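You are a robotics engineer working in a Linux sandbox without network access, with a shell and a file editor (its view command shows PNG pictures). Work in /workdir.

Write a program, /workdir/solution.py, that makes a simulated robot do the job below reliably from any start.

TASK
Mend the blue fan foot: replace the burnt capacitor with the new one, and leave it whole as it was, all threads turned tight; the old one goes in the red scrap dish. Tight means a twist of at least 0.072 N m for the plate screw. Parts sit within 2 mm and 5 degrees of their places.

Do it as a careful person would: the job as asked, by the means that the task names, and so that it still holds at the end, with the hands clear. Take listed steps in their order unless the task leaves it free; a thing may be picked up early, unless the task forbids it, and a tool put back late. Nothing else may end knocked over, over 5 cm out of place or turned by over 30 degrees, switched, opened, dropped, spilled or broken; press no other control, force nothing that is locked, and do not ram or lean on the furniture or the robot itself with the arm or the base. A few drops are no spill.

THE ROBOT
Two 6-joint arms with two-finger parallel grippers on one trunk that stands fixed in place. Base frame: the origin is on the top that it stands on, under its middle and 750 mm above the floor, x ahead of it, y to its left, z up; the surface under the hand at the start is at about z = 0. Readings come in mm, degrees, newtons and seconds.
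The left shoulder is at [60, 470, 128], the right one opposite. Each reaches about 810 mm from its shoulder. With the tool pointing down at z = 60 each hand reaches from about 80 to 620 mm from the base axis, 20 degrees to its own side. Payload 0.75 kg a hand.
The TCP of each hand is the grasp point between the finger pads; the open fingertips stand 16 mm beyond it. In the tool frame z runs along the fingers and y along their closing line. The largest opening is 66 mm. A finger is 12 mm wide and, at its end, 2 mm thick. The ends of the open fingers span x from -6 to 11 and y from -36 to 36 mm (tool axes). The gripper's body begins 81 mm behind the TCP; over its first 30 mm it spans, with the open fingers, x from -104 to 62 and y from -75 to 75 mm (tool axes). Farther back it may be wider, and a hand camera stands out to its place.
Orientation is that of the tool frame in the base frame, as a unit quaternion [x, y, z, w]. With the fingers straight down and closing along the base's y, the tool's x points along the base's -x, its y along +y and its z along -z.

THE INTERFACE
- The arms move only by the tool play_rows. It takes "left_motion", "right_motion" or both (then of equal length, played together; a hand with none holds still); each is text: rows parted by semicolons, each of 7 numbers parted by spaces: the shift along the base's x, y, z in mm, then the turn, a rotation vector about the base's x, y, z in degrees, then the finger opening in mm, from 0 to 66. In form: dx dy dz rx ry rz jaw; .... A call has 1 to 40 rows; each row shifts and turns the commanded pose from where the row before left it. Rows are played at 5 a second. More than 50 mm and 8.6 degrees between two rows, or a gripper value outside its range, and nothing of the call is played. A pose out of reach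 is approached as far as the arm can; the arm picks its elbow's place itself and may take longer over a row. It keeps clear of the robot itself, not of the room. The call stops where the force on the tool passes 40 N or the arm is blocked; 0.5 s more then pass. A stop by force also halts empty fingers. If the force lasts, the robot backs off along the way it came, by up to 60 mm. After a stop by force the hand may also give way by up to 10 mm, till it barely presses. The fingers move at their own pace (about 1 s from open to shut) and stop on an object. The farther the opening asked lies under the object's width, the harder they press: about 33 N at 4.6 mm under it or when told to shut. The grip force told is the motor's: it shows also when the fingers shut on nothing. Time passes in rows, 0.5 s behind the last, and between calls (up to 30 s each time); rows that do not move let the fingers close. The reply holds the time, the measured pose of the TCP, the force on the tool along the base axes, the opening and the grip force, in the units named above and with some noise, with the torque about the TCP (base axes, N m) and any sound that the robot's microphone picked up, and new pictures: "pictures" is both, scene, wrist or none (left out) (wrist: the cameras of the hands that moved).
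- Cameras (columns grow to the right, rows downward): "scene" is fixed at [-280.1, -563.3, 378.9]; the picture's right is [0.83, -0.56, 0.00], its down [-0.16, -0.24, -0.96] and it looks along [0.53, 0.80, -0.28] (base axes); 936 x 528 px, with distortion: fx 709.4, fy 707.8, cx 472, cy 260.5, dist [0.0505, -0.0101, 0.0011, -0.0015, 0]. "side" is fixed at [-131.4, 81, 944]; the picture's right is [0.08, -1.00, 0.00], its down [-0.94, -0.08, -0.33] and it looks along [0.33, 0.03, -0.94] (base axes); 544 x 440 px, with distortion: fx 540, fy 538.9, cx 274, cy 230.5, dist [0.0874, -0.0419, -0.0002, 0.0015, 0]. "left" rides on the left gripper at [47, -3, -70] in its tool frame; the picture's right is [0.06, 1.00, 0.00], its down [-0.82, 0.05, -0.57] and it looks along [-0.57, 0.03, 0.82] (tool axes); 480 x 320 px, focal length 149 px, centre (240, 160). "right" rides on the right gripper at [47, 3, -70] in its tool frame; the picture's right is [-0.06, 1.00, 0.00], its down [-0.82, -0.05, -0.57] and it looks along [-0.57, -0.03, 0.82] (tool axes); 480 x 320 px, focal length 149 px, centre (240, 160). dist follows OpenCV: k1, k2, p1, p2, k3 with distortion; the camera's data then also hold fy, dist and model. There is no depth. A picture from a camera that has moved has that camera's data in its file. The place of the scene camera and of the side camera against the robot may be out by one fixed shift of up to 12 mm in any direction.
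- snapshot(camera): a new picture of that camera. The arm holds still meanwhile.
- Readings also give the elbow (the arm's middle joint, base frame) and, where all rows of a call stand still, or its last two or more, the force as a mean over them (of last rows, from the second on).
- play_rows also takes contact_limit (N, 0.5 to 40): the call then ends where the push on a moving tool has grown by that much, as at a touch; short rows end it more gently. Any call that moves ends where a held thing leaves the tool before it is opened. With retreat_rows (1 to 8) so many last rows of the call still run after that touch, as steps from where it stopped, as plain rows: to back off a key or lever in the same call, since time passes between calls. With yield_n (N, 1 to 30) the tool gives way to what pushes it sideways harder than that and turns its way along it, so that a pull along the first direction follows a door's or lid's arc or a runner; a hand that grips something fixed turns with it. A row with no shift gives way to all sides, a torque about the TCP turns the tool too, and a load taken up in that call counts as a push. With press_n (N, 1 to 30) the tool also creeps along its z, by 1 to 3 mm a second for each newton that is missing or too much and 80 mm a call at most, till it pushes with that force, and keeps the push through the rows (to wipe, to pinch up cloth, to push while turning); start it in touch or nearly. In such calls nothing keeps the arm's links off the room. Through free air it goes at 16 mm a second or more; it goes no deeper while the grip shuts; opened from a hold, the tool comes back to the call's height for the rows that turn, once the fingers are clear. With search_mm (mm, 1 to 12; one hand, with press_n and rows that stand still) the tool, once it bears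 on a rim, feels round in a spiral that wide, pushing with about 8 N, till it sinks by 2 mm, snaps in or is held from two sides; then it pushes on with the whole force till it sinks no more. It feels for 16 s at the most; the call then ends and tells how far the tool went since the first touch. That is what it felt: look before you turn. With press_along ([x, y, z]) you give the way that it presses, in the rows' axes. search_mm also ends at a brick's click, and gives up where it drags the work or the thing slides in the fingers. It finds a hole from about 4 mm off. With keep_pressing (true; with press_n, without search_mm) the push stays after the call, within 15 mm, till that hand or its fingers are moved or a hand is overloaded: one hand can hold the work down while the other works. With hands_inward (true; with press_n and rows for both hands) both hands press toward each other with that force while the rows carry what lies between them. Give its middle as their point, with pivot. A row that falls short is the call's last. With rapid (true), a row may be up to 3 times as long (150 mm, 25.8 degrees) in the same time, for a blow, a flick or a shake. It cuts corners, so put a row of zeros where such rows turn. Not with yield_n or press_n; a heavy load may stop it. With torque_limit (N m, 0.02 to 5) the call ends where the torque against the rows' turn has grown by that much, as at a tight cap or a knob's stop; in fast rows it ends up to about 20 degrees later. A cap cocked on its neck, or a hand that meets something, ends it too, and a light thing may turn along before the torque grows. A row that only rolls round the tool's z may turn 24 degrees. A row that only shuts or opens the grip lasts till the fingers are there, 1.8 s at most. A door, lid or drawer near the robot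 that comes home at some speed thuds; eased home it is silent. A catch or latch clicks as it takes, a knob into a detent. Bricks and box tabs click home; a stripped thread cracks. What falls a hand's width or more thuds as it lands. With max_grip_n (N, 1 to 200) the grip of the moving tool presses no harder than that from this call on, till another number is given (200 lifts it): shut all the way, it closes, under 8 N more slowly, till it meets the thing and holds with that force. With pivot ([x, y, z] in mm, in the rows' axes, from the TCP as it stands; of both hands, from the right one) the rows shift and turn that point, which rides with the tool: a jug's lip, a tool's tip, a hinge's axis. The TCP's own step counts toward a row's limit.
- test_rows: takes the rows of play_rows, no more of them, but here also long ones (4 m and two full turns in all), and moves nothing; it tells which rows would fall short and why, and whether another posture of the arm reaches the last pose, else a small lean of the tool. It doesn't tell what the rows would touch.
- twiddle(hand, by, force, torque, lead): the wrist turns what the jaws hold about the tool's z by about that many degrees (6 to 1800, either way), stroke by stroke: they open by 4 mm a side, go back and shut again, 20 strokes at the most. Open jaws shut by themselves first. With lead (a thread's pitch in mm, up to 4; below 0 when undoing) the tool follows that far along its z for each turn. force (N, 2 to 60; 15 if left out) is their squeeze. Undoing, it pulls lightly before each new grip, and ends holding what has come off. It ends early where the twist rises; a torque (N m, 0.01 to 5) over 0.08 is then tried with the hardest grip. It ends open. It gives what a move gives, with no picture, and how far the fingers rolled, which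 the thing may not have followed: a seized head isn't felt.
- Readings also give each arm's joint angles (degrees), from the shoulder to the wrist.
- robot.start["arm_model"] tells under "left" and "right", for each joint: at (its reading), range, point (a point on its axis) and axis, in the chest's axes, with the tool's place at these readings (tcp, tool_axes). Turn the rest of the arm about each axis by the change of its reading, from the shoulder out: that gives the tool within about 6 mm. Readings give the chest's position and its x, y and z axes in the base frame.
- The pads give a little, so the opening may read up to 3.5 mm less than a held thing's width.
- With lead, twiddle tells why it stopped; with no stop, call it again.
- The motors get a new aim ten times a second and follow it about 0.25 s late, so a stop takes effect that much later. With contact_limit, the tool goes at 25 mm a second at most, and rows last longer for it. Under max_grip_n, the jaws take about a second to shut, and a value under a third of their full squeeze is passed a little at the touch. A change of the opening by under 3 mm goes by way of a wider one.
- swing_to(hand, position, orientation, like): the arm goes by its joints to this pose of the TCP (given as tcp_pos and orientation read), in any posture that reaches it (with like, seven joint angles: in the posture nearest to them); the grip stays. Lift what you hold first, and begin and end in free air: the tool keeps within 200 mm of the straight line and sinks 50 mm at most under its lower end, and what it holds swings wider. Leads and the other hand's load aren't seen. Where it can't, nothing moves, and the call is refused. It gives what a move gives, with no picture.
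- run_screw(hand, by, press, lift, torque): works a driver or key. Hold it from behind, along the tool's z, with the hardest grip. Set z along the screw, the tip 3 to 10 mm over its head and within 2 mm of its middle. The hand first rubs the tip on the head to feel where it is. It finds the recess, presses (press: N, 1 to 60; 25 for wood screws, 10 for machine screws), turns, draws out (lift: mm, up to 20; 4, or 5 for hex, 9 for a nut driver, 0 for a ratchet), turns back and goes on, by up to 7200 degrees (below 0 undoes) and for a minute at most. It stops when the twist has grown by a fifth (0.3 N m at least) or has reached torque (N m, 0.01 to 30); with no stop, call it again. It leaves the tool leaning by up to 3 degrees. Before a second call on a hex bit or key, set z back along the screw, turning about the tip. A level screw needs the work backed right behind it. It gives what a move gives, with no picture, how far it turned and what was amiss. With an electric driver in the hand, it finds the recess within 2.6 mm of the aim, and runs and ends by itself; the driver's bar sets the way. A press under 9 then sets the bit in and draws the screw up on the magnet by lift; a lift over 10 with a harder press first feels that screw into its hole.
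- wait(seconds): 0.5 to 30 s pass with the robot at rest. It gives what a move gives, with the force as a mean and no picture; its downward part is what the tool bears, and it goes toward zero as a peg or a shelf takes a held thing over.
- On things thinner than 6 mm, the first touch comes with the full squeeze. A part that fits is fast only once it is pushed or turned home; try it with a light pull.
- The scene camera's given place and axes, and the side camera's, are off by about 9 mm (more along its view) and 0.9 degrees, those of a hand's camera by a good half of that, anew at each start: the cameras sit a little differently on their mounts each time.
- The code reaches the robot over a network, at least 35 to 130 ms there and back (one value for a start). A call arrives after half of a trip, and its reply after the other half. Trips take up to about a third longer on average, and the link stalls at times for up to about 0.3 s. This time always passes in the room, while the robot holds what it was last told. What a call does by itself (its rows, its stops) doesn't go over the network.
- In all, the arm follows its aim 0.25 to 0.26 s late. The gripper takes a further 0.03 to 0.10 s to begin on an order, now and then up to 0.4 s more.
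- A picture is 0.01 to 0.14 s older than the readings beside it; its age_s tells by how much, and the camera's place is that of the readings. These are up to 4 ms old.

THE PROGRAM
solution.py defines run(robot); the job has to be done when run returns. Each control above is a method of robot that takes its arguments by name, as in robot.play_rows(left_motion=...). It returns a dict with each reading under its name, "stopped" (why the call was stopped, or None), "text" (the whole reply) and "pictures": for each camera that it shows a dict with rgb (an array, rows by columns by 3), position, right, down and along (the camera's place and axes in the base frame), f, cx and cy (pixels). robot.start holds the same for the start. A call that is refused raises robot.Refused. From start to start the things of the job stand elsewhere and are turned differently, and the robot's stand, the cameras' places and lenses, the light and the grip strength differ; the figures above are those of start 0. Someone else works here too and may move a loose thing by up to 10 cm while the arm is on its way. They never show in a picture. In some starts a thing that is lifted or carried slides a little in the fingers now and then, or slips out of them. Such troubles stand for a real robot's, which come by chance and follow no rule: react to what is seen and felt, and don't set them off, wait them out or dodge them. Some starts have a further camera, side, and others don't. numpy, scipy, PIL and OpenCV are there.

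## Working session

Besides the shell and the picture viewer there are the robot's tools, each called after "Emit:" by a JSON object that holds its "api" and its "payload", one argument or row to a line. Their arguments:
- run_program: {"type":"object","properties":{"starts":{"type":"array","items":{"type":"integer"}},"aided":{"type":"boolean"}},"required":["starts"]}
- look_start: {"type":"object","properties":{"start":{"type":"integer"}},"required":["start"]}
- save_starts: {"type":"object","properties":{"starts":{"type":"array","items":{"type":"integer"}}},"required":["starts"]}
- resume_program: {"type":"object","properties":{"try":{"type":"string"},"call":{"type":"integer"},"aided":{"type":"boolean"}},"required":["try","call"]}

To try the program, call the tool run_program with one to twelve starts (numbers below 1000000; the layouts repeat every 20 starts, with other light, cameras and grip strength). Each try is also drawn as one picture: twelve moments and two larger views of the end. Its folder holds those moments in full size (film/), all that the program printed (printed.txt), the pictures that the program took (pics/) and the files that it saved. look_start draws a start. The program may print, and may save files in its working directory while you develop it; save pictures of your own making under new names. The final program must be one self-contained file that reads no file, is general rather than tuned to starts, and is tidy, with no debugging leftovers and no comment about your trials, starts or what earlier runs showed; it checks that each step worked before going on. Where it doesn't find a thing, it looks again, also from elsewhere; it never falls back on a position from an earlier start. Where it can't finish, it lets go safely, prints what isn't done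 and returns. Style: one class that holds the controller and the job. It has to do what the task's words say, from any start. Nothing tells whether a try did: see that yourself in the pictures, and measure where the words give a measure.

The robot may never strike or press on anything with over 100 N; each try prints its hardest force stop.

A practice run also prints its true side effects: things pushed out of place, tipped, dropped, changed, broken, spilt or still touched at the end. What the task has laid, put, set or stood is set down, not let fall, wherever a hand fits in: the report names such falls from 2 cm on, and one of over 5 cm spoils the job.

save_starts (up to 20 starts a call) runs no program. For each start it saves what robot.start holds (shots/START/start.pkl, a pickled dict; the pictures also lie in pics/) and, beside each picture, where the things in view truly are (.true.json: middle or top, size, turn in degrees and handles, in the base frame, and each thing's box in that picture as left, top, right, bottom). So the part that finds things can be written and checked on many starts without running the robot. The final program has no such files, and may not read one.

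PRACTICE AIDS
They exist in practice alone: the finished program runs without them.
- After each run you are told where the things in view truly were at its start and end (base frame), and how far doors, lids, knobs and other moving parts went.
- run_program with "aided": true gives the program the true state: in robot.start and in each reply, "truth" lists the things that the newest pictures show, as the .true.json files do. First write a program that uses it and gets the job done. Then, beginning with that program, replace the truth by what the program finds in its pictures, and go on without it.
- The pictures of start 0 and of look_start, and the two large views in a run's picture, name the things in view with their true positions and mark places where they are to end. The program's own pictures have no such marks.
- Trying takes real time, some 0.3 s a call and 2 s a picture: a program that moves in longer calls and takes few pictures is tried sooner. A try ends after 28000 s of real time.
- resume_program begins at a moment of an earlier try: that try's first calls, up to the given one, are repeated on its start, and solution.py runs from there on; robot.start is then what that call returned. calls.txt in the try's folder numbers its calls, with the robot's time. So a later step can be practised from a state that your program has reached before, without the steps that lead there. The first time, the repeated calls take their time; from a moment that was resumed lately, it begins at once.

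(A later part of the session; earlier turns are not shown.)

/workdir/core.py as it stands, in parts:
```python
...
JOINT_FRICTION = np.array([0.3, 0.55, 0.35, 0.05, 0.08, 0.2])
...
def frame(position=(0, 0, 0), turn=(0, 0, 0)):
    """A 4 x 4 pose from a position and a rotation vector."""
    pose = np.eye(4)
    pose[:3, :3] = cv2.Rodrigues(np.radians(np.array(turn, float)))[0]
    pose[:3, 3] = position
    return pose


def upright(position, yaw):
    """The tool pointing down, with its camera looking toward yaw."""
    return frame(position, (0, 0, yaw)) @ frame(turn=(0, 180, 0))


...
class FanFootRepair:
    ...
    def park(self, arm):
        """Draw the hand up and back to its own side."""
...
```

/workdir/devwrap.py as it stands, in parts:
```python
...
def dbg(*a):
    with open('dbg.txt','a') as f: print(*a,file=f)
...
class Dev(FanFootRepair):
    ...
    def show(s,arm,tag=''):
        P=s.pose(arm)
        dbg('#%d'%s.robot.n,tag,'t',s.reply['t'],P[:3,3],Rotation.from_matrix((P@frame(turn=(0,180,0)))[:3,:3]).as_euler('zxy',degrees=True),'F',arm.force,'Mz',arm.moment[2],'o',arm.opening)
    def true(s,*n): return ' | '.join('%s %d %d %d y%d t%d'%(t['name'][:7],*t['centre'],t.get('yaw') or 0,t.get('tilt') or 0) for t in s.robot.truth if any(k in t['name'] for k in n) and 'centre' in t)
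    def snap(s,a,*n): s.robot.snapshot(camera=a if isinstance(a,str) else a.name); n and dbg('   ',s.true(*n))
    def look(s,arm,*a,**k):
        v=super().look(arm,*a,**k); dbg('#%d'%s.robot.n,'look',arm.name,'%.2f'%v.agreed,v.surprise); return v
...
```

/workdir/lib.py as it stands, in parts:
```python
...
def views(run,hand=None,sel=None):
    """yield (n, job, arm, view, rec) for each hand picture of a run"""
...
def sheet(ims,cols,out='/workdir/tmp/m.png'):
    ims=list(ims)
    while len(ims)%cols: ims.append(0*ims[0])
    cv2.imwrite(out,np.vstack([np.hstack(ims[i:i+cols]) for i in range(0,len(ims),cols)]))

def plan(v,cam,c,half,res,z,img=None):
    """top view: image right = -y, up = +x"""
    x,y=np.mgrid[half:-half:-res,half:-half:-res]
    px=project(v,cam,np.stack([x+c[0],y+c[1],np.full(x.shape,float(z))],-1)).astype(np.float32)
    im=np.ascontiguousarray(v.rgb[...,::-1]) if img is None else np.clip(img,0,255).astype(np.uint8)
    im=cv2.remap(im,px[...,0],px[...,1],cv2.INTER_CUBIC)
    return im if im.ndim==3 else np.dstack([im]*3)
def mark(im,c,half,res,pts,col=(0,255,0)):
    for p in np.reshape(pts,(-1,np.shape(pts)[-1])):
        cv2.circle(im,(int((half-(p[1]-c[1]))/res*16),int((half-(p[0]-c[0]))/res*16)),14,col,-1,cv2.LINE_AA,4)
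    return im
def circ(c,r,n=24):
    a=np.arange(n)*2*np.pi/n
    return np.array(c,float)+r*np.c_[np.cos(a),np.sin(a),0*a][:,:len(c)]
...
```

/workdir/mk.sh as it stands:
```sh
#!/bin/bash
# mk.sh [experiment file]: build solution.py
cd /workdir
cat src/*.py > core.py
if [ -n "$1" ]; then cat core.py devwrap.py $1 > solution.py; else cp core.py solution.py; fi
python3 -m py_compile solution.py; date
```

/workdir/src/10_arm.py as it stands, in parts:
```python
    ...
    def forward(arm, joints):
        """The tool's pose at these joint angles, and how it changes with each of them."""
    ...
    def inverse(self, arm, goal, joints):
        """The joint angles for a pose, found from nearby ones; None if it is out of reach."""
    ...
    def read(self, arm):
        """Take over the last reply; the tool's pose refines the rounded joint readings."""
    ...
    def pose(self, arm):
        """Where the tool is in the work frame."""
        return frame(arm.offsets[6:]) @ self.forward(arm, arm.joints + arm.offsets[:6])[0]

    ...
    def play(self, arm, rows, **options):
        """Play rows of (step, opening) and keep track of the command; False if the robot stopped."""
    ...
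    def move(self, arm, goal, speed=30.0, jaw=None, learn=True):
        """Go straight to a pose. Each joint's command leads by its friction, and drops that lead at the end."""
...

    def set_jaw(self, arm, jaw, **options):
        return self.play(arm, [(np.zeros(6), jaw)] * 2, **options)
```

```bash
cd /workdir && for r in 011 012 013 014 015 016; do echo == $r; ls runs/${r}_start0 | tr '\n' ' '; echo; sed -n '/^def main/,$p' runs/${r}_start0/solution.py 2>/dev/null | cut -c1-200 | head -24; done
```

```text
== 011
calls.txt dbg.txt film film.png log.pkl printed.txt solution.py 
def main(d):
    a=d.right
    P=d.forward(a,a.joints)[0]; P[2,3]+=6
    d.reply=d.robot.swing_to(hand='right',position=P[:3,3].tolist(),orientation=Rotation.from_matrix(P[:3,:3]).as_quat().tolist(),like=d.reply['right_joint angles']); d.read(a); a.command=P
    q0=d.inverse(a,P,a.joints); E=np.eye(6)
    def go(tag,dqs):
        d.play(a,d.rows_through(a,[q0+x for x in dqs],66)); dbg(tag,d.reply['t'],a.joints-q0,gap(d.forward(a,a.joints)[0],P)[:3])
    A=np.array([0.6,1.1,-0.8,0,0,0])
    def dg(n,h): return [A*s*(-1)**i for i,s in enumerate(np.linspace(1,0.3,n)) for _ in range(h)]+[0*A]
    go('dg',dg(10,2))
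    for k in range(1,13): go('pitch %.2f'%(k*.06),[E[4]*k*.06])
    go('back',[E[4]*-2,0*A])
    for j in (0,1,2):
        for s in (1,-1):
            go('j%d %+d'%(j,s),[E[j]*s*0.2]); go('   back',[0*A])
    for n,h in ((10,2),(16,1)):
        for s in (1,-1,1,-1):
            go('dg%d %+d'%(n,s),[A*s*2]*3+dg(n,h))
    go('still',[0*A]*30)
== 012
calls.txt dbg.txt film film.png log.pkl printed.txt solution.py 
def main(d):
    a=d.right
    P=d.forward(a,a.joints)[0]; P[2,3]+=6
    d.reply=d.robot.swing_to(hand='right',position=P[:3,3].tolist(),orientation=Rotation.from_matrix(P[:3,:3]).as_quat().tolist(),like=d.reply['right_joint angles']); d.read(a); a.command=P
    q0=d.inverse(a,P,a.joints); E=np.eye(6); w=[0]
    def go(tag,dqs):
        c=[]
        for x in dqs: w[0]=1.5-w[0]; c.append(q0+x+E[5]*w[0])
        d.play(a,d.rows_through(a,c,66)); dbg(tag,d.reply['t'],w[0],a.joints-q0,gap(d.forward(a,a.joints)[0],P)[:3])
    A=np.array([0.6,1.1,-0.8,0,0,0])
    def dg(n,h): return [A*s*(-1)**i for i,s in enumerate(np.linspace(1,0.3,n)) for _ in range(h)]+[0*A]
    go('dg',dg(10,2))
    for k in range(1,13): go('pitch %.2f'%(k*.06),[E[4]*k*.06])
    go('back',[E[4]*-2,0*A])
    for j in (1,2):
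        for s in (1,-1):
            go('j%d %+d'%(j,s),[E[j]*s*0.2]); go('   back',[0*A])
    for n,h in ((10,2),):
        for s in (1,-1,1,-1):
            go('dg%d %+d'%(n,s),[A*s*2]*3+dg(n,h))
    go('still',[0*A]*30)
== 013
calls.txt dbg.txt film film.png log.pkl printed.txt solution.py 
def main(d):
    a=d.right
    P=d.forward(a,a.joints)[0]; P[2,3]+=6
    d.reply=d.robot.swing_to(hand='right',position=P[:3,3].tolist(),orientation=Rotation.from_matrix(P[:3,:3]).as_quat().tolist(),like=d.reply['right_joint angles']); d.read(a); a.command=P
    q0=d.inverse(a,P,a.joints); E=np.eye(6); J=d.forward(a,q0)[1]
    def go(tag,ps):
        rows=[];last=a.command[:3,3]-P[:3,3]
        for p in ps: rows.append((np.r_[p-last,0,0,0],66)); last=p
        d.play(a,rows); dbg(tag,d.reply['t'],a.joints-q0,gap(d.forward(a,a.joints)[0],P)[:3])
    A=(J@np.array([0.6,1.0,-1.0,0,0,0.6]))[:3]; dbg(A)
    def dg(n,h,a0,a1): return [A*s*(-1)**i for i,s in enumerate(np.linspace(a0,a1,n)) for _ in range(h)]+[0*A]
    for n,h,a0,a1 in ((10,2,1,0.2),(16,1,1.8,0.3),(10,1,1.8,0.3)):
        for s in (1,-1,1,-1):
            go('dg%d %d %+d'%(n,h,s),[np.array([5,5,10.])*s]*3+dg(n,h,a0,a1))
    for k in range(1,7): go('y',[p+[0,0.5*k,0] for p in dg(16,1,1.8,0.3)])
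    go('still',[np.array([0,3.,0])]*30)
== 014
calls.txt dbg.txt film film.png log.pkl printed.txt solution.py 
def main(d):
    a=d.right
    P=d.forward(a,a.joints)[0]; P[2,3]+=6
    d.reply=d.robot.swing_to(hand='right',position=P[:3,3].tolist(),orientation=Rotation.from_matrix(P[:3,:3]).as_quat().tolist(),like=d.reply['right_joint angles']); d.read(a); a.command=P
    f=np.array([0.3,0.55,0.35,0,0,0]); b=np.array([0.5,0.5,0.5,0,0,0])
    def cyc(tag,shift,shape):
        c0=d.inverse(a,nudge(a.command,np.r_[shift,0,0,0]),a.joints); p0=d.pose(a)[:3,3]
        d.play(a,d.rows_through(a,[c0+x for x in shape],66)); dbg(tag,d.reply['t'],a.joints-c0,d.pose(a)[:3,3],d.pose(a)[:3,3]-p0-shift)
    S1=[-f-b,-f-b,f-b/2,f,f,f,0*f]
    S2=[-f-b,-f-b,f,f,0*f]
    rng=np.random.default_rng(0)
    for S,t in ((S1,'S1'),(S2,'S2')):
        for i in range(4): cyc(t,np.zeros(3),S)
        for i in range(8): cyc(t+'r',rng.normal(0,.7,3),S)
    cyc('still',np.zeros(3),[0*f]*30)
== 015
calls.txt dbg.txt film film.png log.pkl moves.txt pics printed.txt solution.py 
def main(d):
    a=d.right
    d.calibrate(a)
    g=lambda z,yaw: upright((55,-55,z),yaw)@frame((-1.5,0,0))
    d.move(a,g(80,60),jaw=20); d.move(a,g(80,-40)); d.settle(a,g(71,-40)); d.show(a,'above')
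    d.move(a,g(66,-40),learn=False); d.show(a,'down')
    Z=np.zeros(6)
    for k in range(10):
        rows=[(Z,0)]+d.roll_rows(a,-210,0,23.5)+[(Z,16)]+d.roll_rows(a,210,16,23.5)
        d.play(a,rows,pictures='wrist'); d.show(a,'stroke'); dbg([t for t in d.true('plate screw') if t[1]>200 and t[2]<0])
== 016
calls.txt dbg.txt film film.png log.pkl pics printed.txt solution.py 
def main(d):
    a=d.right
    Z=np.zeros(6)
    d.play(a,[(np.array([0,0,3.,0,0,0]),16)])
    for k in range(16):
        rows=[(Z,0)]+d.roll_rows(a,-210,0,23.5)+[(Z,16)]+d.roll_rows(a,210,16,23.5)
        d.play(a,rows,pictures='wrist'); d.show(a,'stroke'); dbg([t for t in d.true('plate screw') if t[1]>200 and t[2]<0])
```

```bash
cd /workdir && cat > tmp/b2.py <<'E'
import json,glob
for s in range(20):
    T={}
    for f in glob.glob(f'shots/{s}/pics/*.true.json'):
        for t in json.load(open(f))['things']:
            if 'centre' in t: T[t['name']]=t
    fy=T['blue fan foot']['centre'][1]
    g=lambda n: (T[n]['centre'][0]-185,T[n]['centre'][1]-fy,T[n]['centre'][2],T[n]['yaw']) if n in T else None
    print(s,fy,'dish',g('red scrap dish'),'cap',g('new capacitor'),'drv',g('cross screwdriver')[:2],'leaf',g('fan foot leaflet'))
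print(T['repair tray'],T['fan foot leaflet'])
E
./py tmp/b2.py | sed 's/\.0//g'
```

```text
0 30 dish (70, 185, 17, -90) cap (-44, -193, 21, 171) drv (70, -205) leaf (277, 47, 133, -86)
1 30 dish (55, 146, 17, 151) cap (138, -94, 13, 53) drv (70, -205) leaf (287, 73, 133, -89)
2 30 dish (-59, 149, 17, -60) cap (44, -147, 21, 30) drv (72, -205) leaf (281, 142, 133, -96)
3 30 dish (-48, 150, 17, 98) cap (155, -95, 13, 160) drv (70, -205) leaf (281, 85, 133, -90)Traceback (most recent call last):
  File "/workdir/tmp/b2.py", line 7, in <module>
    fy=T['blue fan foot']['centre'][1]
       ~^^^^^^^^^^^^^^^^^
KeyError: 'blue fan foot'
```

```bash
cd /workdir && sed -i "s/T\['blue fan foot'\]/T['bottom plate']/" tmp/b2.py; ./py tmp/b2.py | sed 's/\.0//g' | tail -17; head -30 runs/011_start0/dbg.txt; head -14 runs/012_start0/dbg.txt; cat runs/013_start0/dbg.txt
```

```text
4 30 dish (70, 185, 17, -90) cap (-44, -148, 21, -107) drv (72, -205) leaf (255, 63, 133, -94)
5 30 dish (70, 185, 17, -90) cap (135, -45, 13, -86) drv (72, -205) leaf (274, 114, 133, -86)
6 30 dish (33, 155, 17, 9) cap (152, -22, 13, 95) drv (72, -205) leaf (285, 39, 133, -90)
7 80 dish (70, 185, 17, -90) cap (63, -142, 21, -102) drv (72, -205) leaf (259, 93, 133, -91)
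8 80 dish (32, 138, 17, 5) cap (-2, -199, 21, 70) drv (72, -205) leaf (288, 76, 133, -78)
9 30 dish (70, 185, 17, -90) cap (-47, -188, 21, -127) drv (72, -205) leaf (267, 24, 133, -81)
10 30 dish (43, 147, 17, 156) cap (-11, -210, 21, 84) drv (72, -205) leaf (262, 110, 133, -96)
11 30 dish (-34, 146, 17, 24) cap (144, 48, 13, 18) drv (72, -205) leaf (287, -7, 133, -93)
12 30 dish (70, 185, 17, -90) cap (-1, 143, 21, 88) drv (72, -205) leaf (293, 63, 133, -98)
13 80 dish (70, 185, 17, -90) cap (-40, 125, 21, -57) drv (72, -205) leaf (278, 160, 133, -99)
14 80 dish (70, 185, 17, -90) cap (149, 8, 13, -44) drv (72, -205) leaf (292, 38, 133, -90)
15 30 dish (31, 151, 17, -53) cap (55, -124, 21, -45) drv (72, -205) leaf (272, 172, 133, -91)
16 30 dish (-41, 140, 17, -178) cap (141, -91, 13, 153) drv (72, -205) leaf (284, 17, 133, -92)
17 30 dish (70, 185, 17, -90) cap (-35, -130, 21, -143) drv (72, -205) leaf (265, -17, 133, -87)
18 -20 dish (-42, 146, 17, -99) cap (-47, -112, 21, -142) drv (70, -205) leaf (285, -25, 133, -101)
19 30 dish (70, 185, 17, -90) cap (15, 109, 21, -20) drv (72, -205) leaf (286, -34, 133, -102)
{'name': 'repair tray', 'centre': [185, 30, 42], 'size': [500, 240, 83], 'yaw': -90, 'tilt': 0, 'foot_top_z': [0, 83], 'box': [0, 0, 258, 83]} {'name': 'fan foot leaflet', 'centre': [471, -4, 133], 'size': [420, 193, 265], 'yaw': -102, 'tilt': 0, 'foot_top_z': [0, 265], 'box': [0, 73, 212, 320]}
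dg 32.2 [ 0.04  1.20  0.32 -0.14  0.01  0.04] [ -0.60  -2.04 -11.73]
pitch 0.06 33.0 [ 0.05  1.20  0.36 -0.16 -0.07  0.05] [ -0.59  -1.92 -11.93]
pitch 0.12 33.7 [ 0.05  1.20  0.36 -0.16 -0.07  0.05] [ -0.59  -1.92 -11.93]
pitch 0.18 34.5 [ 0.04  1.19  0.40 -0.16 -0.09  0.05] [ -0.59  -2.03 -12.01]
pitch 0.24 35.3 [ 0.09  1.17  0.50 -0.14 -0.18  0.06] [ -1.08  -2.03 -12.41]
pitch 0.30 36.1 [ 0.08  1.16  0.46 -0.05  0.30  0.05] [ -1.79  -3.34 -12.12]
pitch 0.36 36.9 [ 0.09  1.16  0.46 -0.04  0.31  0.05] [ -1.89  -3.34 -12.12]
pitch 0.42 37.7 [ 0.08  1.14  0.47 -0.05  0.32  0.05] [ -1.88  -3.43 -12.02]
pitch 0.48 38.5 [ 0.08  1.13  0.51 -0.05  0.28  0.05] [ -1.89  -3.45 -12.12]
pitch 0.54 39.3 [ 0.07  1.12  0.52 -0.05  0.29  0.05] [ -1.79  -3.55 -12.03]
pitch 0.60 40.1 [0.05 1.12 0.52 0.01 0.29 0.04] [ -1.80  -3.54 -12.03]
pitch 0.66 40.9 [0.05 1.12 0.52 0.01 0.29 0.04] [ -1.80  -3.54 -12.03]
pitch 0.72 41.7 [0.05 1.11 0.53 0.00 0.30 0.03] [ -1.80  -3.64 -12.03]
back 42.8 [ 0.04  1.13  0.41  0.02  0.17 -0.06] [ -1.49  -2.71 -11.63]
j0 +1 43.6 [ 0.05  1.16  0.36  0.02  0.22 -0.06] [ -1.50  -2.64 -11.62]
   back 44.4 [ 0.04  1.14  0.38  0.04  0.19 -0.06] [ -1.49  -2.62 -11.51]
j0 -1 45.2 [-0.02  1.13  0.39  0.06  0.13 -0.24] [ -1.08  -2.62 -11.52]
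   back 46.1 [-0.02  1.13  0.39  0.06  0.13 -0.25] [ -0.98  -2.62 -11.52]
j1 +1 46.8 [-0.05  1.14  0.39  0.06 -0.09 -0.23] [ -0.48  -2.01 -11.61]
   back 47.7 [-0.06  1.13  0.40  0.06 -0.08 -0.23] [ -0.48  -2.11 -11.61]
j1 -1 48.5 [-0.02  1.12  0.37  0.05  0.31 -0.22] [ -1.18  -3.13 -11.32]
   back 49.3 [-0.03  1.11  0.38  0.07  0.14 -0.22] [ -0.98  -2.62 -11.33]
j2 +1 50.1 [-0.04  1.12  0.59  0.08 -0.18 -0.23] [ -0.88  -2.51 -12.42]
   back 50.9 [-0.03  1.11  0.60  0.06 -0.05 -0.22] [ -1.07  -3.01 -12.43]
j2 -1 51.7 [-0.06  1.11  0.51  0.09  0.25 -0.23] [ -1.18  -3.60 -11.93]
   back 52.5 [-0.04  1.11  0.49  0.08 -0.07 -0.23] [ -0.87  -2.41 -11.82]
dg10 +1 57.9 [ 0.09  1.15  0.50 -0.15  0.30 -0.03] [ -1.59  -3.60 -12.21]
dg10 -1 63.3 [ 0.18  1.07  0.80 -0.04 -0.00  0.03] [ -2.78  -3.51 -13.10]
dg10 +1 68.7 [ 0.13  1.04  0.56 -0.16  0.29  0.02] [ -2.00  -3.62 -11.61]
dg10 -1 74.1 [-0.03  1.15  0.48 -0.03 -0.09 -0.05] [ -0.59  -2.43 -12.12]
dg 32.2 1.5 [-0.01  1.24  0.63 -0.19 -0.04  1.21] [ -0.52  -3.43 -13.61]
pitch 0.06 33.0 0.0 [-0.01  1.23  0.62 -0.16  0.06  0.34] [ -0.71  -3.73 -13.51]
pitch 0.12 33.7 1.5 [-0.02  1.22  0.63 -0.16 -0.11  1.07] [ -0.50  -3.23 -13.52]
pitch 0.18 34.5 0.0 [ 0.01  1.23  0.63 -0.18  0.24  0.41] [ -1.09  -4.28 -13.51]
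pitch 0.24 35.4 1.5 [ 0.01  1.22  0.65 -0.16  0.06  1.21] [ -0.89  -3.78 -13.52]
pitch 0.30 36.4 0.0 [ 0.02  1.20  0.64 -0.19  0.35  0.66] [ -1.27  -4.67 -13.32]
pitch 0.36 37.2 1.5 [ 0.02  1.19  0.70 -0.20  0.31  1.34] [ -1.29  -4.79 -13.52]
pitch 0.42 38.0 0.0 [ 0.02  1.23  0.64 -0.13  0.38  0.56] [ -1.50  -4.73 -13.62]
pitch 0.48 38.8 1.5 [ 0.04  1.22  0.66 -0.17  0.48  1.22] [ -1.69  -5.11 -13.61]
pitch 0.54 39.5 0.0 [ 0.03  1.22  0.65 -0.15  0.29  0.35] [ -1.40  -4.43 -13.52]
pitch 0.60 40.4 1.5 [ 0.02  1.19  0.65 -0.18  0.58  1.34] [ -1.61  -5.44 -13.31]
pitch 0.66 41.2 0.0 [ 0.02  1.20  0.63 -0.18  0.72  0.41] [ -1.70  -5.81 -13.20]
pitch 0.72 42.3 1.5 [ 0.02  1.19  0.51 -0.17  0.92  1.09] [ -1.81  -5.92 -12.61]
back 43.3 1.5 [-0.00  1.19  0.49 -0.05 -0.10  0.95] [ -0.70  -2.42 -12.50]
[-3.20  5.81 -3.23]
dg10 2 +1 32.8 [-0.03  1.34  0.48 -0.00  0.01 -0.08] [ -0.81  -2.81 -13.72]
dg10 2 -1 38.2 [ 0.06  0.98  0.66  0.01 -0.03 -0.05] [ -1.71  -3.03 -11.60]
dg10 2 +1 43.5 [ 0.04  1.24  0.50 -0.03  0.04 -0.03] [ -1.28  -2.82 -13.02]
dg10 2 -1 48.9 [-0.13  1.22  0.31 -0.03  0.12 -0.15] [  0.23  -2.70 -11.81]
dg16 1 +1 53.6 [-0.09  1.41  0.34 -0.05  0.05 -0.05] [ -0.01  -2.65 -13.60]
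dg16 1 -1 58.2 [ 0.10  1.08  0.39 -0.06 -0.10 -0.06] [ -1.28  -1.63 -11.11]
dg16 1 +1 62.8 [ 0.02  1.33  0.42 -0.05  0.13 -0.06] [ -1.09  -2.89 -13.32]
dg16 1 -1 67.4 [ 0.04  1.17  0.28 -0.03  0.02  0.06] [ -0.89  -1.74 -11.32]
dg10 1 +1 70.8 [ 0.11  1.60  0.26 -0.05 -0.00  0.06] [ -1.39  -1.61 -14.82]
dg10 1 -1 74.2 [ 0.04  1.32  0.40 -0.05  0.03  0.06] [ -1.08  -2.40 -13.12]
dg10 1 +1 77.6 [ 0.08  1.38  0.69 -0.06 -0.03 -0.07] [ -1.79  -3.42 -15.10]
dg10 1 -1 81.0 [ 0.09  1.45  0.35 -0.04 -0.01 -0.07] [ -1.39  -1.94 -14.02]
y 85.0 [ 0.02  1.50  0.56 -0.06 -0.01 -0.03] [ -1.19  -3.11 -15.42]
y 89.0 [ 0.10  1.63  0.48 -0.03  0.03  0.15] [ -1.80  -2.72 -16.12]
y 93.0 [ 0.16  1.67  0.07 -0.03  0.09  0.05] [ -1.69  -0.93 -14.41]
y 97.0 [ 0.07  1.87 -0.24 -0.03  0.11  0.04] [ -0.49  -0.04 -14.52]
y 101.0 [ 0.20  1.85 -0.40 -0.06  0.21  0.04] [ -1.28   0.78 -13.51]
y 105.0 [ 0.27  2.11 -0.56 -0.04  0.19  0.06] [ -1.68   1.67 -14.92]
still 111.6 [ 0.26  2.02 -0.44 -0.05  0.12  0.06] [ -1.69   1.37 -14.73]
```

```bash
cd /workdir && cat > tmp/b1.py <<'E'
from lib import *
ims=[]
for run,n0,c,z in (('022_start40',139,(-60,340),0),('022_start40',139,(-60,340),19),('023_start40',184,(0,-150),8),('023_start40',184,(0,-150),14)):
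  for n,j,a,v,r in views(run,None,(n0,)):
    im=plan(v,v.camera,c,180,.5,z)
    t=np.linspace(-1,1,41)
    mark(im,c,180,.5,np.vstack([np.c_[120*t,250+0*t],np.c_[120*t,-250+0*t],np.c_[120+0*t,250*t],np.c_[-120+0*t,250*t]]))
    for R in (70,100): mark(im,c,180,.5,circ((-125,440),R,60),(0,0,255))
    ims.append(im)
    print(a.limits)
sheet(ims,2)
E
./py tmp/b1.py | head -6
```

```text
[[-175.00  175.00]
 [-104.00   70.00]
 [   2.00  178.00]
 [-175.00  175.00]
 [-105.00  126.00]
 [-175.00  175.00]]
```

View /workdir/tmp/m.png

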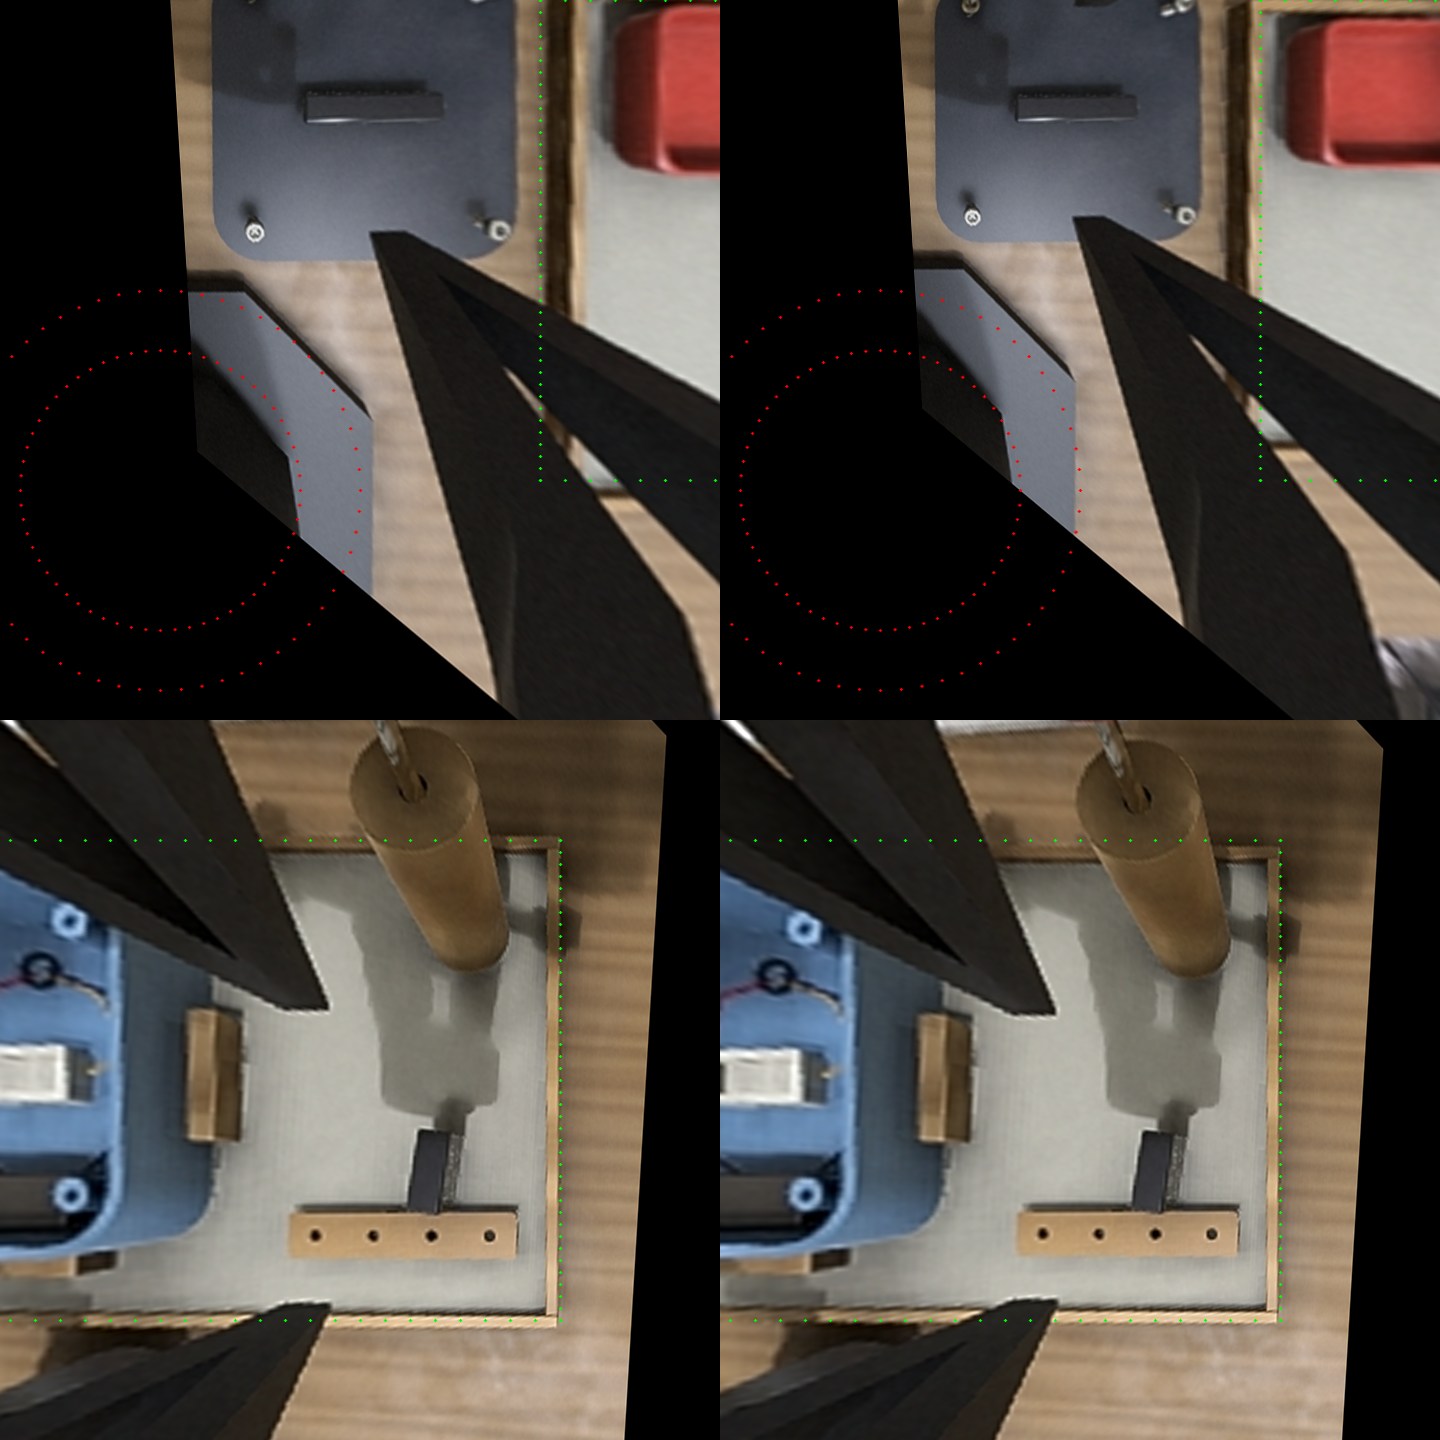

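```bash
cd /workdir && python3 - <<'E'
s=open('src/10_arm.py').read()
s=s.replace('''    def set_jaw(''','''    def creep(self, arm, wanted):
        """One small shift without a turn, which keeps the wrist steady; it allows for joints that stick."""
        jac, before = self.forward(arm, arm.joints)[1], arm.joints
        slack = self.inverse(arm, arm.command, before) - arm.lead - before
        rates, shift = np.linalg.inv(jac)[:, :3], np.zeros(3)
        for _ in range(60):
            pull = slack + rates @ shift
            shift += 0.3 * (wanted - jac[:3] @ (pull - np.clip(pull, -JOINT_FRICTION, JOINT_FRICTION)) - 0.06 * shift)
        done = self.play(arm, [(np.r_[np.clip(shift, -6, 6), 0, 0, 0], arm.jaw), (np.zeros(6), arm.jaw)])
        lag, moved = self.inverse(arm, arm.command, arm.joints) - arm.joints, arm.joints - before
        sliding = lag - np.sign(moved) * JOINT_FRICTION
        arm.lead[:3] = np.clip(np.where(abs(moved) > 0.08, sliding, arm.lead), lag - JOINT_FRICTION, lag + JOINT_FRICTION)[:3]
        return done

    def set_jaw(''')
open('src/10_arm.py','w').write(s)
E
cat > e.py <<'E'
RESUME=[('019_start40',117)]
Z=np.zeros(6)
def steer(d,a,p,step=2,n=14):
    out=[]
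    for k in range(n):
        e=p-d.pose(a)[:3,3]; out.append('%.1f,%.1f,%.1f'%tuple(-e))
        if abs(e[2])<0.6: break
        e[2]=np.clip(e[2],-step,step); d.creep(a,e)
    dbg('   steer',' '.join(out),a.lead[:3])
def main(d):
    d.park(d.right)
    a=d.left
    g=lambda x,y,z: upright((x,y,z),-90)@frame((-3.3,0,0))
    d.move(a,g(0,60,200),jaw=66); d.move(a,g(0,20,120)); d.look(a); d.look(a)
    d.move(a,g(0,0,80),jaw=36); steer(d,a,g(0,0,67.5)[:3,3]); d.set_jaw(a,0,pictures='wrist'); d.show(a,'grip'); P=d.pose(a); p=P[:3,3]
    steer(d,a,p+[0,0,20],3); d.snap(a,'plate')
    d.move(a,g(-95,225,95),25); d.move(a,g(-95,225,55),15); steer(d,a,g(-95,225,35)[:3,3],3); d.snap(a,'plate')
    for k in range(3): d.play(a,[(np.r_[0,0,-2.,0,0,0],0)]); d.show(a,'down')
    d.set_jaw(a,40); d.snap(a,'plate'); d.move(a,g(-95,225,100),jaw=66); d.snap(a,'plate'); d.snap('scene')
    d.move(a,g(-95,225,45),jaw=36); steer(d,a,g(-95,225,32)[:3,3]); d.set_jaw(a,0,pictures='wrist'); d.show(a,'grip')
    d.move(a,g(-95,225,95),10); d.snap(a,'plate'); d.move(a,frame((0,0,26))@P,25)
    for dx,dy in ((0,0),(1,0),(0,-1.5),(-2,0),(0,2.5),(3,0),(0,-3)):
        steer(d,a,p+[dx,dy,4.5],2.5); d.show(a,'low %s %s'%(dx,dy)); d.snap(a,'plate','blue fan')
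        steer(d,a,p+[dx,dy,20],4); d.snap(a,'plate')
E
./mk.sh e.py
```

```text
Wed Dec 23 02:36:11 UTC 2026
```

Emit:
{"api": "resume_program", "payload": {
  "try": "019_start40",
  "call": 117,
  "aided": true
}}

```text
start 40: the program ran to its end; ended at 547 s after 174 calls; force stops 1, the hardest at 42 N; side effects: none; picture: runs/026_start40/film.png
truly, at the start (base frame, mm): bottom plate middle [185.0, 30.0, 55.0], turned -90.0 degrees; new capacitor middle [141.0, -163.0, 21.0], turned 171.0 degrees; plate screw middle [130.0, 85.0, 47.0], turned -90.0 degrees; plate screw middle [240.0, 85.0, 47.0], turned -90.0 degrees; plate screw middle [130.0, -25.0, 47.0], turned -90.0 degrees; plate screw middle [240.0, -25.0, 47.0], turned -90.0 degrees; red scrap dish top [255.0, 215.0, 12.0], turned -90.0 degrees; cross screwdriver middle [255.0, -175.0, 112.0], turned 173.0 degrees; fan foot leaflet middle [462.0, 77.0, 133.0], turned -86.0 degrees; blue fan foot middle [185.0, 30.0, 30.0], turned -90.0 degrees; repair tray middle [185.0, 30.0, 42.0], turned -90.0 degrees; red scrap dish middle [255.0, 215.0, 17.0], turned -90.0 degrees
truly, at the end (base frame, mm): bottom plate middle [110.0, 170.0, 20.0], turned -89.0 degrees; new capacitor middle [170.0, -248.0, 21.0], turned 171.0 degrees; plate screw middle [54.0, 225.0, 12.0], turned -41.0 degrees; plate screw middle [164.0, 227.0, 12.0], turned 8.0 degrees; plate screw middle [56.0, 115.0, 12.0], turned -45.0 degrees; plate screw middle [166.0, 117.0, 15.0], turned 19.0 degrees; burnt capacitor middle [216.0, -57.0, 32.0], turned -90.0 degrees; red scrap dish top [285.0, 129.0, 12.0], turned -90.0 degrees; blue fan foot middle [216.0, -57.0, 30.0], turned -90.0 degrees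; repair tray middle [215.0, -57.0, 42.0], turned -90.0 degrees; red scrap dish middle [285.0, 129.0, 17.0], turned -90.0 degrees; cross screwdriver middle [286.0, -261.0, 112.0], turned -170.0 degrees; fan foot leaflet middle [462.0, 77.0, 133.0], turned -86.0 degrees; blue work shorts middle [390.0, -455.0, 29.0], its own corners (two of the hem, then the upper outer ends) [[356.0, -501.0, 2.0], [452.0, -490.0, 1.0], [458.0, -496.0, 35.0], [391.0, -542.0, 1.0]], the middle of its top edge [479.0, -444.0, 55.0], 24% lying open
```

```bash
cd /workdir; cut -c1-260 runs/026_start40/dbg.txt | sed 's/plate s //g'
```

```text
#122 look left 0.92 [ 0.19  1.07  0.11  0.00 -0.15 -0.53]
#123 look left 0.91 [-0.04  0.45  0.09  0.00 -0.12 -0.36]
   steer -0.8,1.0,11.9 -0.2,-0.6,10.8 0.5,0.1,8.8 0.7,-0.0,8.0 0.4,0.7,5.7 -0.5,0.3,2.9 -0.4,0.2,1.4 0.1,0.7,0.3 [ 0.18 -1.11  0.03]
#132 grip t 402.2 [ 0.04 -2.22 66.66] [-89.96  -0.64  -0.19] F [-0.70 -1.40  4.70] Mz 0.03 o 13.6
   steer -0.0,-0.0,-20.0 -0.5,1.9,-19.3 -0.3,1.4,-18.4 -0.1,-0.2,-15.6 0.2,-0.8,-12.7 -0.1,-0.2,-10.4 0.3,-1.4,-6.0 -0.4,0.8,-5.7 0.2,-1.4,-2.1 0.1,-0.6,-0.7 0.0,-0.3,-0.9 0.0,-0.2,-0.8 -0.1,0.5,0.1 [ 0.14 -1.59 -0.58]
    bottom  185 30 75 y-90 t1 | 129 86 69 y-42 t1 | 239 86 68 y21 t1 | 130 -24 66 y-46 t1 | 240 -24 66 y9 t1
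   steer 0.4,-1.5,23.2 -0.6,-0.2,20.6 0.2,-0.8,18.7 0.2,-0.6,16.5 0.3,0.2,12.9 0.4,0.1,10.5 0.3,0.0,8.2 0.2,0.2,5.4 -0.2,0.7,1.8 -0.3,0.4,-0.5 [ 0.18 -0.58 -0.71]
    bottom  88 252 22 y-89 t0 | 32 308 13 y-42 t0 | 142 309 14 y21 t0 | 33 198 14 y-46 t0 | 143 199 15 y9 t6
#158 down t 428.9 [-95.47 221.56  33.04] [-89.84  -0.80  -0.23] F [-0.10  1.90 -1.80] Mz -0.01 o 13.6
#159 down t 429.8 [-95.24 220.57  32.67] [-89.83  -1.00  -0.26] F [0.60 3.30 3.90] Mz -0.04 o 13.6
#160 down t 430.5 [-95.24 220.36  32.39] [-89.83  -0.94  -0.25] F [-1.10  7.60 16.10] Mz -0.01 o 13.6
    bottom  79 249 20 y-89 t0 | 23 304 12 y-41 t0 | 133 306 12 y21 t0 | 25 194 12 y-46 t0 | 134 195 15 y37 t31
    bottom  75 249 20 y-88 t0 | 18 304 12 y-41 t0 | 128 307 12 y22 t0 | 21 194 12 y-45 t0 | 131 195 15 y35 t31
  ! 175 play_rows ['stops so far: 1, the hardest at 42 N', 'stopped in row 2 (left hand): the force on the tool passed its limit at 42 N (the readings are from after the stop); the commanded pose is now the measured one']
  ! 176 play_rows ['stops so far: 1, the hardest at 42 N']
  ! 177 play_rows ['stops so far: 1, the hardest at 42 N']
  ! 178 play_rows ['stops so far: 1, the hardest at 42 N']
  ! 179 play_rows ['stops so far: 1, the hardest at 42 N']
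  ! 180 play_rows ['stops so far: 1, the hardest at 42 N']
   steer -0.3,-1.8,13.3 -0.4,-1.1,13.2 0.5,-0.5,11.6 0.3,0.8,9.6 0.2,0.9,9.5 0.1,0.9,9.5 0.2,0.9,9.6 0.1,1.0,9.7 0.2,1.1,9.7 -0.1,1.2,10.1 0.0,0.7,10.0 0.1,0.3,10.2 0.0,0.3,10.2 0.0,0.5,10.3 [0.58 3.80 2.27]
  ! 181 play_rows ['stops so far: 1, the hardest at 42 N']
#181 grip t 451.0 [-101.02  221.02   42.35] [-90.50  -5.51  -0.23] F [-4.50  3.50 29.50] Mz 0.05 o 0.0
  ! 182 play_rows ['stops so far: 1, the hardest at 42 N']
    bottom  79 253 20 y-88 t0 | 22 308 12 y-40 t0 | 132 311 12 y8 t0 | 26 197 12 y-45 t0 | 136 200 15 y19 t32
  ! 184 play_rows ['stops so far: 1, the hardest at 42 N']
  ! 185 play_rows ['stops so far: 1, the hardest at 42 N']
  ! 186 play_rows ['stops so far: 1, the hardest at 42 N']
  ! 187 play_rows ['stops so far: 1, the hardest at 42 N']
  ! 188 play_rows ['stops so far: 1, the hardest at 42 N']
  ! 189 play_rows ['stops so far: 1, the hardest at 42 N']
  ! 190 play_rows ['stops so far: 1, the hardest at 42 N']
  ! 191 play_rows ['stops so far: 1, the hardest at 42 N']
  ! 192 play_rows ['stops so far: 1, the hardest at 42 N']
  ! 193 play_rows ['stops so far: 1, the hardest at 42 N']
  ! 194 play_rows ['stops so far: 1, the hardest at 42 N']
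  ! 195 play_rows ['stops so far: 1, the hardest at 42 N']
   steer -11.7,10.3,-9.8 -11.4,9.8,-9.7 -7.7,2.3,-9.8 -7.6,2.1,-9.8 -5.8,-0.4,-9.5 -5.7,-0.5,-9.5 14.8,-1.0,-6.4 11.3,-1.8,-3.9 5.9,-2.4,-3.8 -0.1,-3.5,-2.4 -0.4,-2.7,-0.8 -0.3,-3.0,-0.4 [ 0.13 -0.73  1.31]
#195 low 0 0 t 468.1 [-0.25 -5.22 70.76] [-90.09   3.53   1.26] F [-0.90  1.40 -1.90] Mz 0.04 o 0.0
    bottom  110 170 20 y-89 t0 | 54 225 12 y-41 t0 | 56 115 12 y-45 t0 | 166 117 15 y19 t32 | blue fa 216 -57 30 y-90 t0
  ! 197 play_rows ['stops so far: 1, the hardest at 42 N']
  ! 198 play_rows ['stops so far: 1, the hardest at 42 N']
  ! 199 play_rows ['stops so far: 1, the hardest at 42 N']
  ! 200 play_rows ['stops so far: 1, the hardest at 42 N']
  ! 201 play_rows ['stops so far: 1, the hardest at 42 N']
   steer -0.3,-3.0,-15.9 -0.1,-3.5,-11.8 0.9,-4.0,-8.1 0.7,-2.7,-4.8 -0.1,-2.3,-2.2 0.0,-3.4,-0.3 [ 0.21 -0.96  1.56]
    bottom  110 170 20 y-89 t0 | 54 225 12 y-41 t0 | 56 115 12 y-45 t0 | 166 117 15 y19 t32
  ! 203 play_rows ['stops so far: 1, the hardest at 42 N']
  ! 204 play_rows ['stops so far: 1, the hardest at 42 N']
  ! 205 play_rows ['stops so far: 1, the hardest at 42 N']
  ! 206 play_rows ['stops so far: 1, the hardest at 42 N']
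  ! 207 play_rows ['stops so far: 1, the hardest at 42 N']
  ! 208 play_rows ['stops so far: 1, the hardest at 42 N']
  ! 209 play_rows ['stops so far: 1, the hardest at 42 N']
  ! 210 play_rows ['stops so far: 1, the hardest at 42 N']
  ! 211 play_rows ['stops so far: 1, the hardest at 42 N']
   steer -1.0,-3.4,15.2 -0.2,-3.9,14.2 -0.7,-1.9,11.8 -0.3,-2.5,9.9 0.2,-2.9,7.3 0.2,-2.1,5.0 0.1,-1.8,2.3 0.1,-2.6,1.6 -0.1,-3.0,1.4 -0.4,-2.5,-0.2 [ 0.20 -0.38  1.42]
#211 low 1 0 t 481.5 [ 0.65 -4.72 70.93] [-90.05   1.97   0.83] F [ 1.20 -0.70  1.20] Mz 0.04 o 0.0
    bottom  110 170 20 y-89 t0 | 54 225 12 y-41 t0 | 56 115 12 y-45 t0 | 166 117 15 y19 t32 | blue fa 216 -57 30 y-90 t0
  ! 213 play_rows ['stops so far: 1, the hardest at 42 N']
  ! 214 play_rows ['stops so far: 1, the hardest at 42 N']
  ! 215 play_rows ['stops so far: 1, the hardest at 42 N']
  ! 216 play_rows ['stops so far: 1, the hardest at 42 N']
  ! 217 play_rows ['stops so far: 1, the hardest at 42 N']
   steer -0.4,-2.5,-15.7 -0.4,-3.0,-13.6 -0.1,-3.5,-9.7 -0.4,-2.4,-8.0 0.1,-3.5,-4.3 0.3,-3.7,-0.6 [ 0.20 -0.47  1.59]
    bottom  110 170 20 y-89 t0 | 54 225 12 y-41 t0 | 56 115 12 y-45 t0 | 166 117 15 y19 t32
  ! 219 play_rows ['stops so far: 1, the hardest at 42 N']
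  ! 220 play_rows ['stops so far: 1, the hardest at 42 N']
  ! 221 play_rows ['stops so far: 1, the hardest at 42 N']
  ! 222 play_rows ['stops so far: 1, the hardest at 42 N']
  ! 223 play_rows ['stops so far: 1, the hardest at 42 N']
  ! 224 play_rows ['stops so far: 1, the hardest at 42 N']
   steer 1.3,-2.2,14.9 1.4,-4.2,14.1 -0.9,-1.5,8.6 -0.7,-2.1,5.7 -0.2,-3.4,4.5 0.6,-3.6,2.8 0.1,-1.9,-0.5 [ 0.23 -0.56  1.29]
#224 low 0 -1.5 t 492.1 [ 0.13 -5.61 70.69] [-90.05   2.09   0.84] F [ 1.20 -0.80  1.00] Mz -0.01 o 0.0
    bottom  110 170 20 y-89 t0 | 54 225 12 y-41 t0 | 56 115 12 y-45 t0 | 166 117 15 y19 t32 | blue fa 216 -57 30 y-90 t0
  ! 226 play_rows ['stops so far: 1, the hardest at 42 N']
  ! 227 play_rows ['stops so far: 1, the hardest at 42 N']
  ! 228 play_rows ['stops so far: 1, the hardest at 42 N']
  ! 229 play_rows ['stops so far: 1, the hardest at 42 N']
  ! 230 play_rows ['stops so far: 1, the hardest at 42 N']
  ! 231 play_rows ['stops so far: 1, the hardest at 42 N']
  ! 232 play_rows ['stops so far: 1, the hardest at 42 N']
  ! 233 play_rows ['stops so far: 1, the hardest at 42 N']
  ! 234 play_rows ['stops so far: 1, the hardest at 42 N']
   steer 0.1,-1.9,-16.0 0.1,-2.7,-12.2 0.1,-3.4,-9.4 0.3,-4.1,-5.3 0.3,-4.4,-1.9 0.3,-4.3,-2.2 -0.1,-2.4,-2.1 -0.4,-1.9,-1.9 0.3,-3.9,0.9 0.0,-3.3,0.2 [ 0.25 -0.95  1.69]
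    bottom  110 170 20 y-89 t0 | 54 225 12 y-41 t0 | 56 115 12 y-45 t0 | 166 117 15 y19 t32
  ! 236 play_rows ['stops so far: 1, the hardest at 42 N']
  ! 237 play_rows ['stops so far: 1, the hardest at 42 N']
  ! 238 play_rows ['stops so far: 1, the hardest at 42 N']
  ! 239 play_rows ['stops so far: 1, the hardest at 42 N']
  ! 240 play_rows ['stops so far: 1, the hardest at 42 N']
  ! 241 play_rows ['stops so far: 1, the hardest at 42 N']
  ! 242 play_rows ['stops so far: 1, the hardest at 42 N']
   steer 2.0,-4.8,15.7 -0.1,-2.9,12.9 -0.6,-1.5,9.4 0.1,-3.2,8.2 0.2,-3.2,6.2 0.2,-3.3,4.4 0.4,-3.5,3.6 -0.2,-2.0,-0.1 [ 0.20 -0.79  1.29]
#242 low -2 0 t 507.4 [-2.12 -4.18 71.08] [-90.10   2.27   0.91] F [ 0.30 -2.00  0.60] Mz -0.06 o 0.0
    bottom  110 170 20 y-89 t0 | 54 225 12 y-41 t0 | 56 115 12 y-45 t0 | 166 117 15 y19 t32 | blue fa 216 -57 30 y-90 t0
  ! 244 play_rows ['stops so far: 1, the hardest at 42 N']
  ! 245 play_rows ['stops so far: 1, the hardest at 42 N']
  ! 246 play_rows ['stops so far: 1, the hardest at 42 N']
  ! 247 play_rows ['stops so far: 1, the hardest at 42 N']
   steer -0.2,-2.0,-15.6 -0.2,-3.4,-10.2 0.2,-3.8,-7.0 0.3,-4.2,-3.0 0.3,-4.1,-0.1 [ 0.20 -0.44  1.55]
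    bottom  110 170 20 y-89 t0 | 54 225 12 y-41 t0 | 56 115 12 y-45 t0 | 166 117 15 y19 t32
  ! 249 play_rows ['stops so far: 1, the hardest at 42 N']
  ! 250 play_rows ['stops so far: 1, the hardest at 42 N']
  ! 251 play_rows ['stops so far: 1, the hardest at 42 N']
  ! 252 play_rows ['stops so far: 1, the hardest at 42 N']
  ! 253 play_rows ['stops so far: 1, the hardest at 42 N']
  ! 254 play_rows ['stops so far: 1, the hardest at 42 N']
   steer -1.7,-6.6,15.4 -0.3,-4.4,9.9 -1.0,-2.2,7.9 -0.3,-2.4,4.8 0.1,-3.2,2.3 0.2,-3.4,1.0 -0.0,-3.0,0.0 [ 0.09 -0.73  1.53]
#254 low 0 2.5 t 517.1 [ 0.03 -2.71 71.17] [-90.10   2.21   0.90] F [ 0.40 -1.90  0.50] Mz -0.02 o 0.0
    bottom  110 170 20 y-89 t0 | 54 225 12 y-41 t0 | 56 115 12 y-45 t0 | 166 117 15 y19 t32 | blue fa 216 -57 30 y-90 t0
  ! 256 play_rows ['stops so far: 1, the hardest at 42 N']
  ! 257 play_rows ['stops so far: 1, the hardest at 42 N']
  ! 258 play_rows ['stops so far: 1, the hardest at 42 N']
  ! 259 play_rows ['stops so far: 1, the hardest at 42 N']
  ! 260 play_rows ['stops so far: 1, the hardest at 42 N']
   steer -0.0,-3.0,-15.5 -0.7,-1.2,-13.8 0.0,-4.2,-7.8 0.1,-4.5,-4.1 0.2,-3.4,-1.5 0.4,-3.7,-0.3 [ 0.09 -0.46  1.64]
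    bottom  110 170 20 y-89 t0 | 54 225 12 y-41 t0 | 56 115 12 y-45 t0 | 166 117 15 y19 t32
  ! 262 play_rows ['stops so far: 1, the hardest at 42 N']
  ! 263 play_rows ['stops so far: 1, the hardest at 42 N']
  ! 264 play_rows ['stops so far: 1, the hardest at 42 N']
  ! 265 play_rows ['stops so far: 1, the hardest at 42 N']
  ! 266 play_rows ['stops so far: 1, the hardest at 42 N']
  ! 267 play_rows ['stops so far: 1, the hardest at 42 N']
  ! 268 play_rows ['stops so far: 1, the hardest at 42 N']
   steer -2.6,-1.2,15.2 0.8,-3.2,15.1 -0.4,-2.6,12.9 -0.4,-1.9,9.5 -0.2,-2.9,7.3 -0.4,-2.7,5.2 -0.2,-2.8,1.9 -0.2,-2.7,0.5 [ 0.19 -0.43  1.47]
#268 low 3 0 t 528.7 [ 2.88 -4.92 71.62] [-90.14   1.90   0.81] F [ 0.20 -1.20  1.10] Mz -0.03 o 0.0
    bottom  110 170 20 y-89 t0 | 54 225 12 y-41 t0 | 56 115 12 y-45 t0 | 166 117 15 y19 t32 | blue fa 216 -57 30 y-90 t0
  ! 270 play_rows ['stops so far: 1, the hardest at 42 N']
  ! 271 play_rows ['stops so far: 1, the hardest at 42 N']
  ! 272 play_rows ['stops so far: 1, the hardest at 42 N']
  ! 273 play_rows ['stops so far: 1, the hardest at 42 N']
  ! 274 play_rows ['stops so far: 1, the hardest at 42 N']
   steer -0.2,-2.7,-15.0 -0.2,-3.1,-13.1 -0.1,-2.9,-10.3 -0.3,-2.7,-6.9 -0.2,-2.8,-3.5 -0.1,-3.0,-0.2 [ 0.19 -0.59  1.60]
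    bottom  110 170 20 y-89 t0 | 54 225 12 y-41 t0 | 56 115 12 y-45 t0 | 166 117 15 y19 t32
  ! 276 play_rows ['stops so far: 1, the hardest at 42 N']
  ! 277 play_rows ['stops so far: 1, the hardest at 42 N']
  ! 278 play_rows ['stops so far: 1, the hardest at 42 N']
  ! 279 play_rows ['stops so far: 1, the hardest at 42 N']
  ! 280 play_rows ['stops so far: 1, the hardest at 42 N']
  ! 281 play_rows ['stops so far: 1, the hardest at 42 N']
  ! 282 play_rows ['stops so far: 1, the hardest at 42 N']
  ! 283 play_rows ['stops so far: 1, the hardest at 42 N']
  ! 284 play_rows ['stops so far: 1, the hardest at 42 N']
   steer 2.9,-0.0,15.3 1.9,-3.4,15.3 0.9,-2.6,12.9 -0.0,-3.0,11.1 -0.1,-2.5,9.1 -0.6,-1.6,5.0 0.0,-3.6,4.4 -0.0,-3.0,2.2 -0.4,-2.1,-1.2 -0.1,-3.0,-0.4 [ 0.20 -0.55  1.42]
#284 low 0 -3 t 542.1 [-0.02 -8.20 70.77] [-90.17   2.52   0.99] F [-1.40  5.00 -0.20] Mz -0.05 o 0.0
    bottom  110 170 20 y-89 t0 | 54 225 12 y-41 t0 | 56 115 12 y-45 t0 | 166 117 15 y19 t32 | blue fa 216 -57 30 y-90 t0
  ! 286 play_rows ['stops so far: 1, the hardest at 42 N']
  ! 287 play_rows ['stops so far: 1, the hardest at 42 N']
  ! 288 play_rows ['stops so far: 1, the hardest at 42 N']
  ! 289 play_rows ['stops so far: 1, the hardest at 42 N']
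  ! 290 play_rows ['stops so far: 1, the hardest at 42 N']
   steer -0.1,-3.0,-15.9 -0.2,-3.2,-12.6 -0.0,-3.8,-9.2 0.3,-3.9,-5.6 -0.1,-2.5,-4.2 0.3,-4.0,0.2 [ 0.20 -0.67  1.53]
    bottom  110 170 20 y-89 t0 | 54 225 12 y-41 t0 | 56 115 12 y-45 t0 | 166 117 15 y19 t32
```

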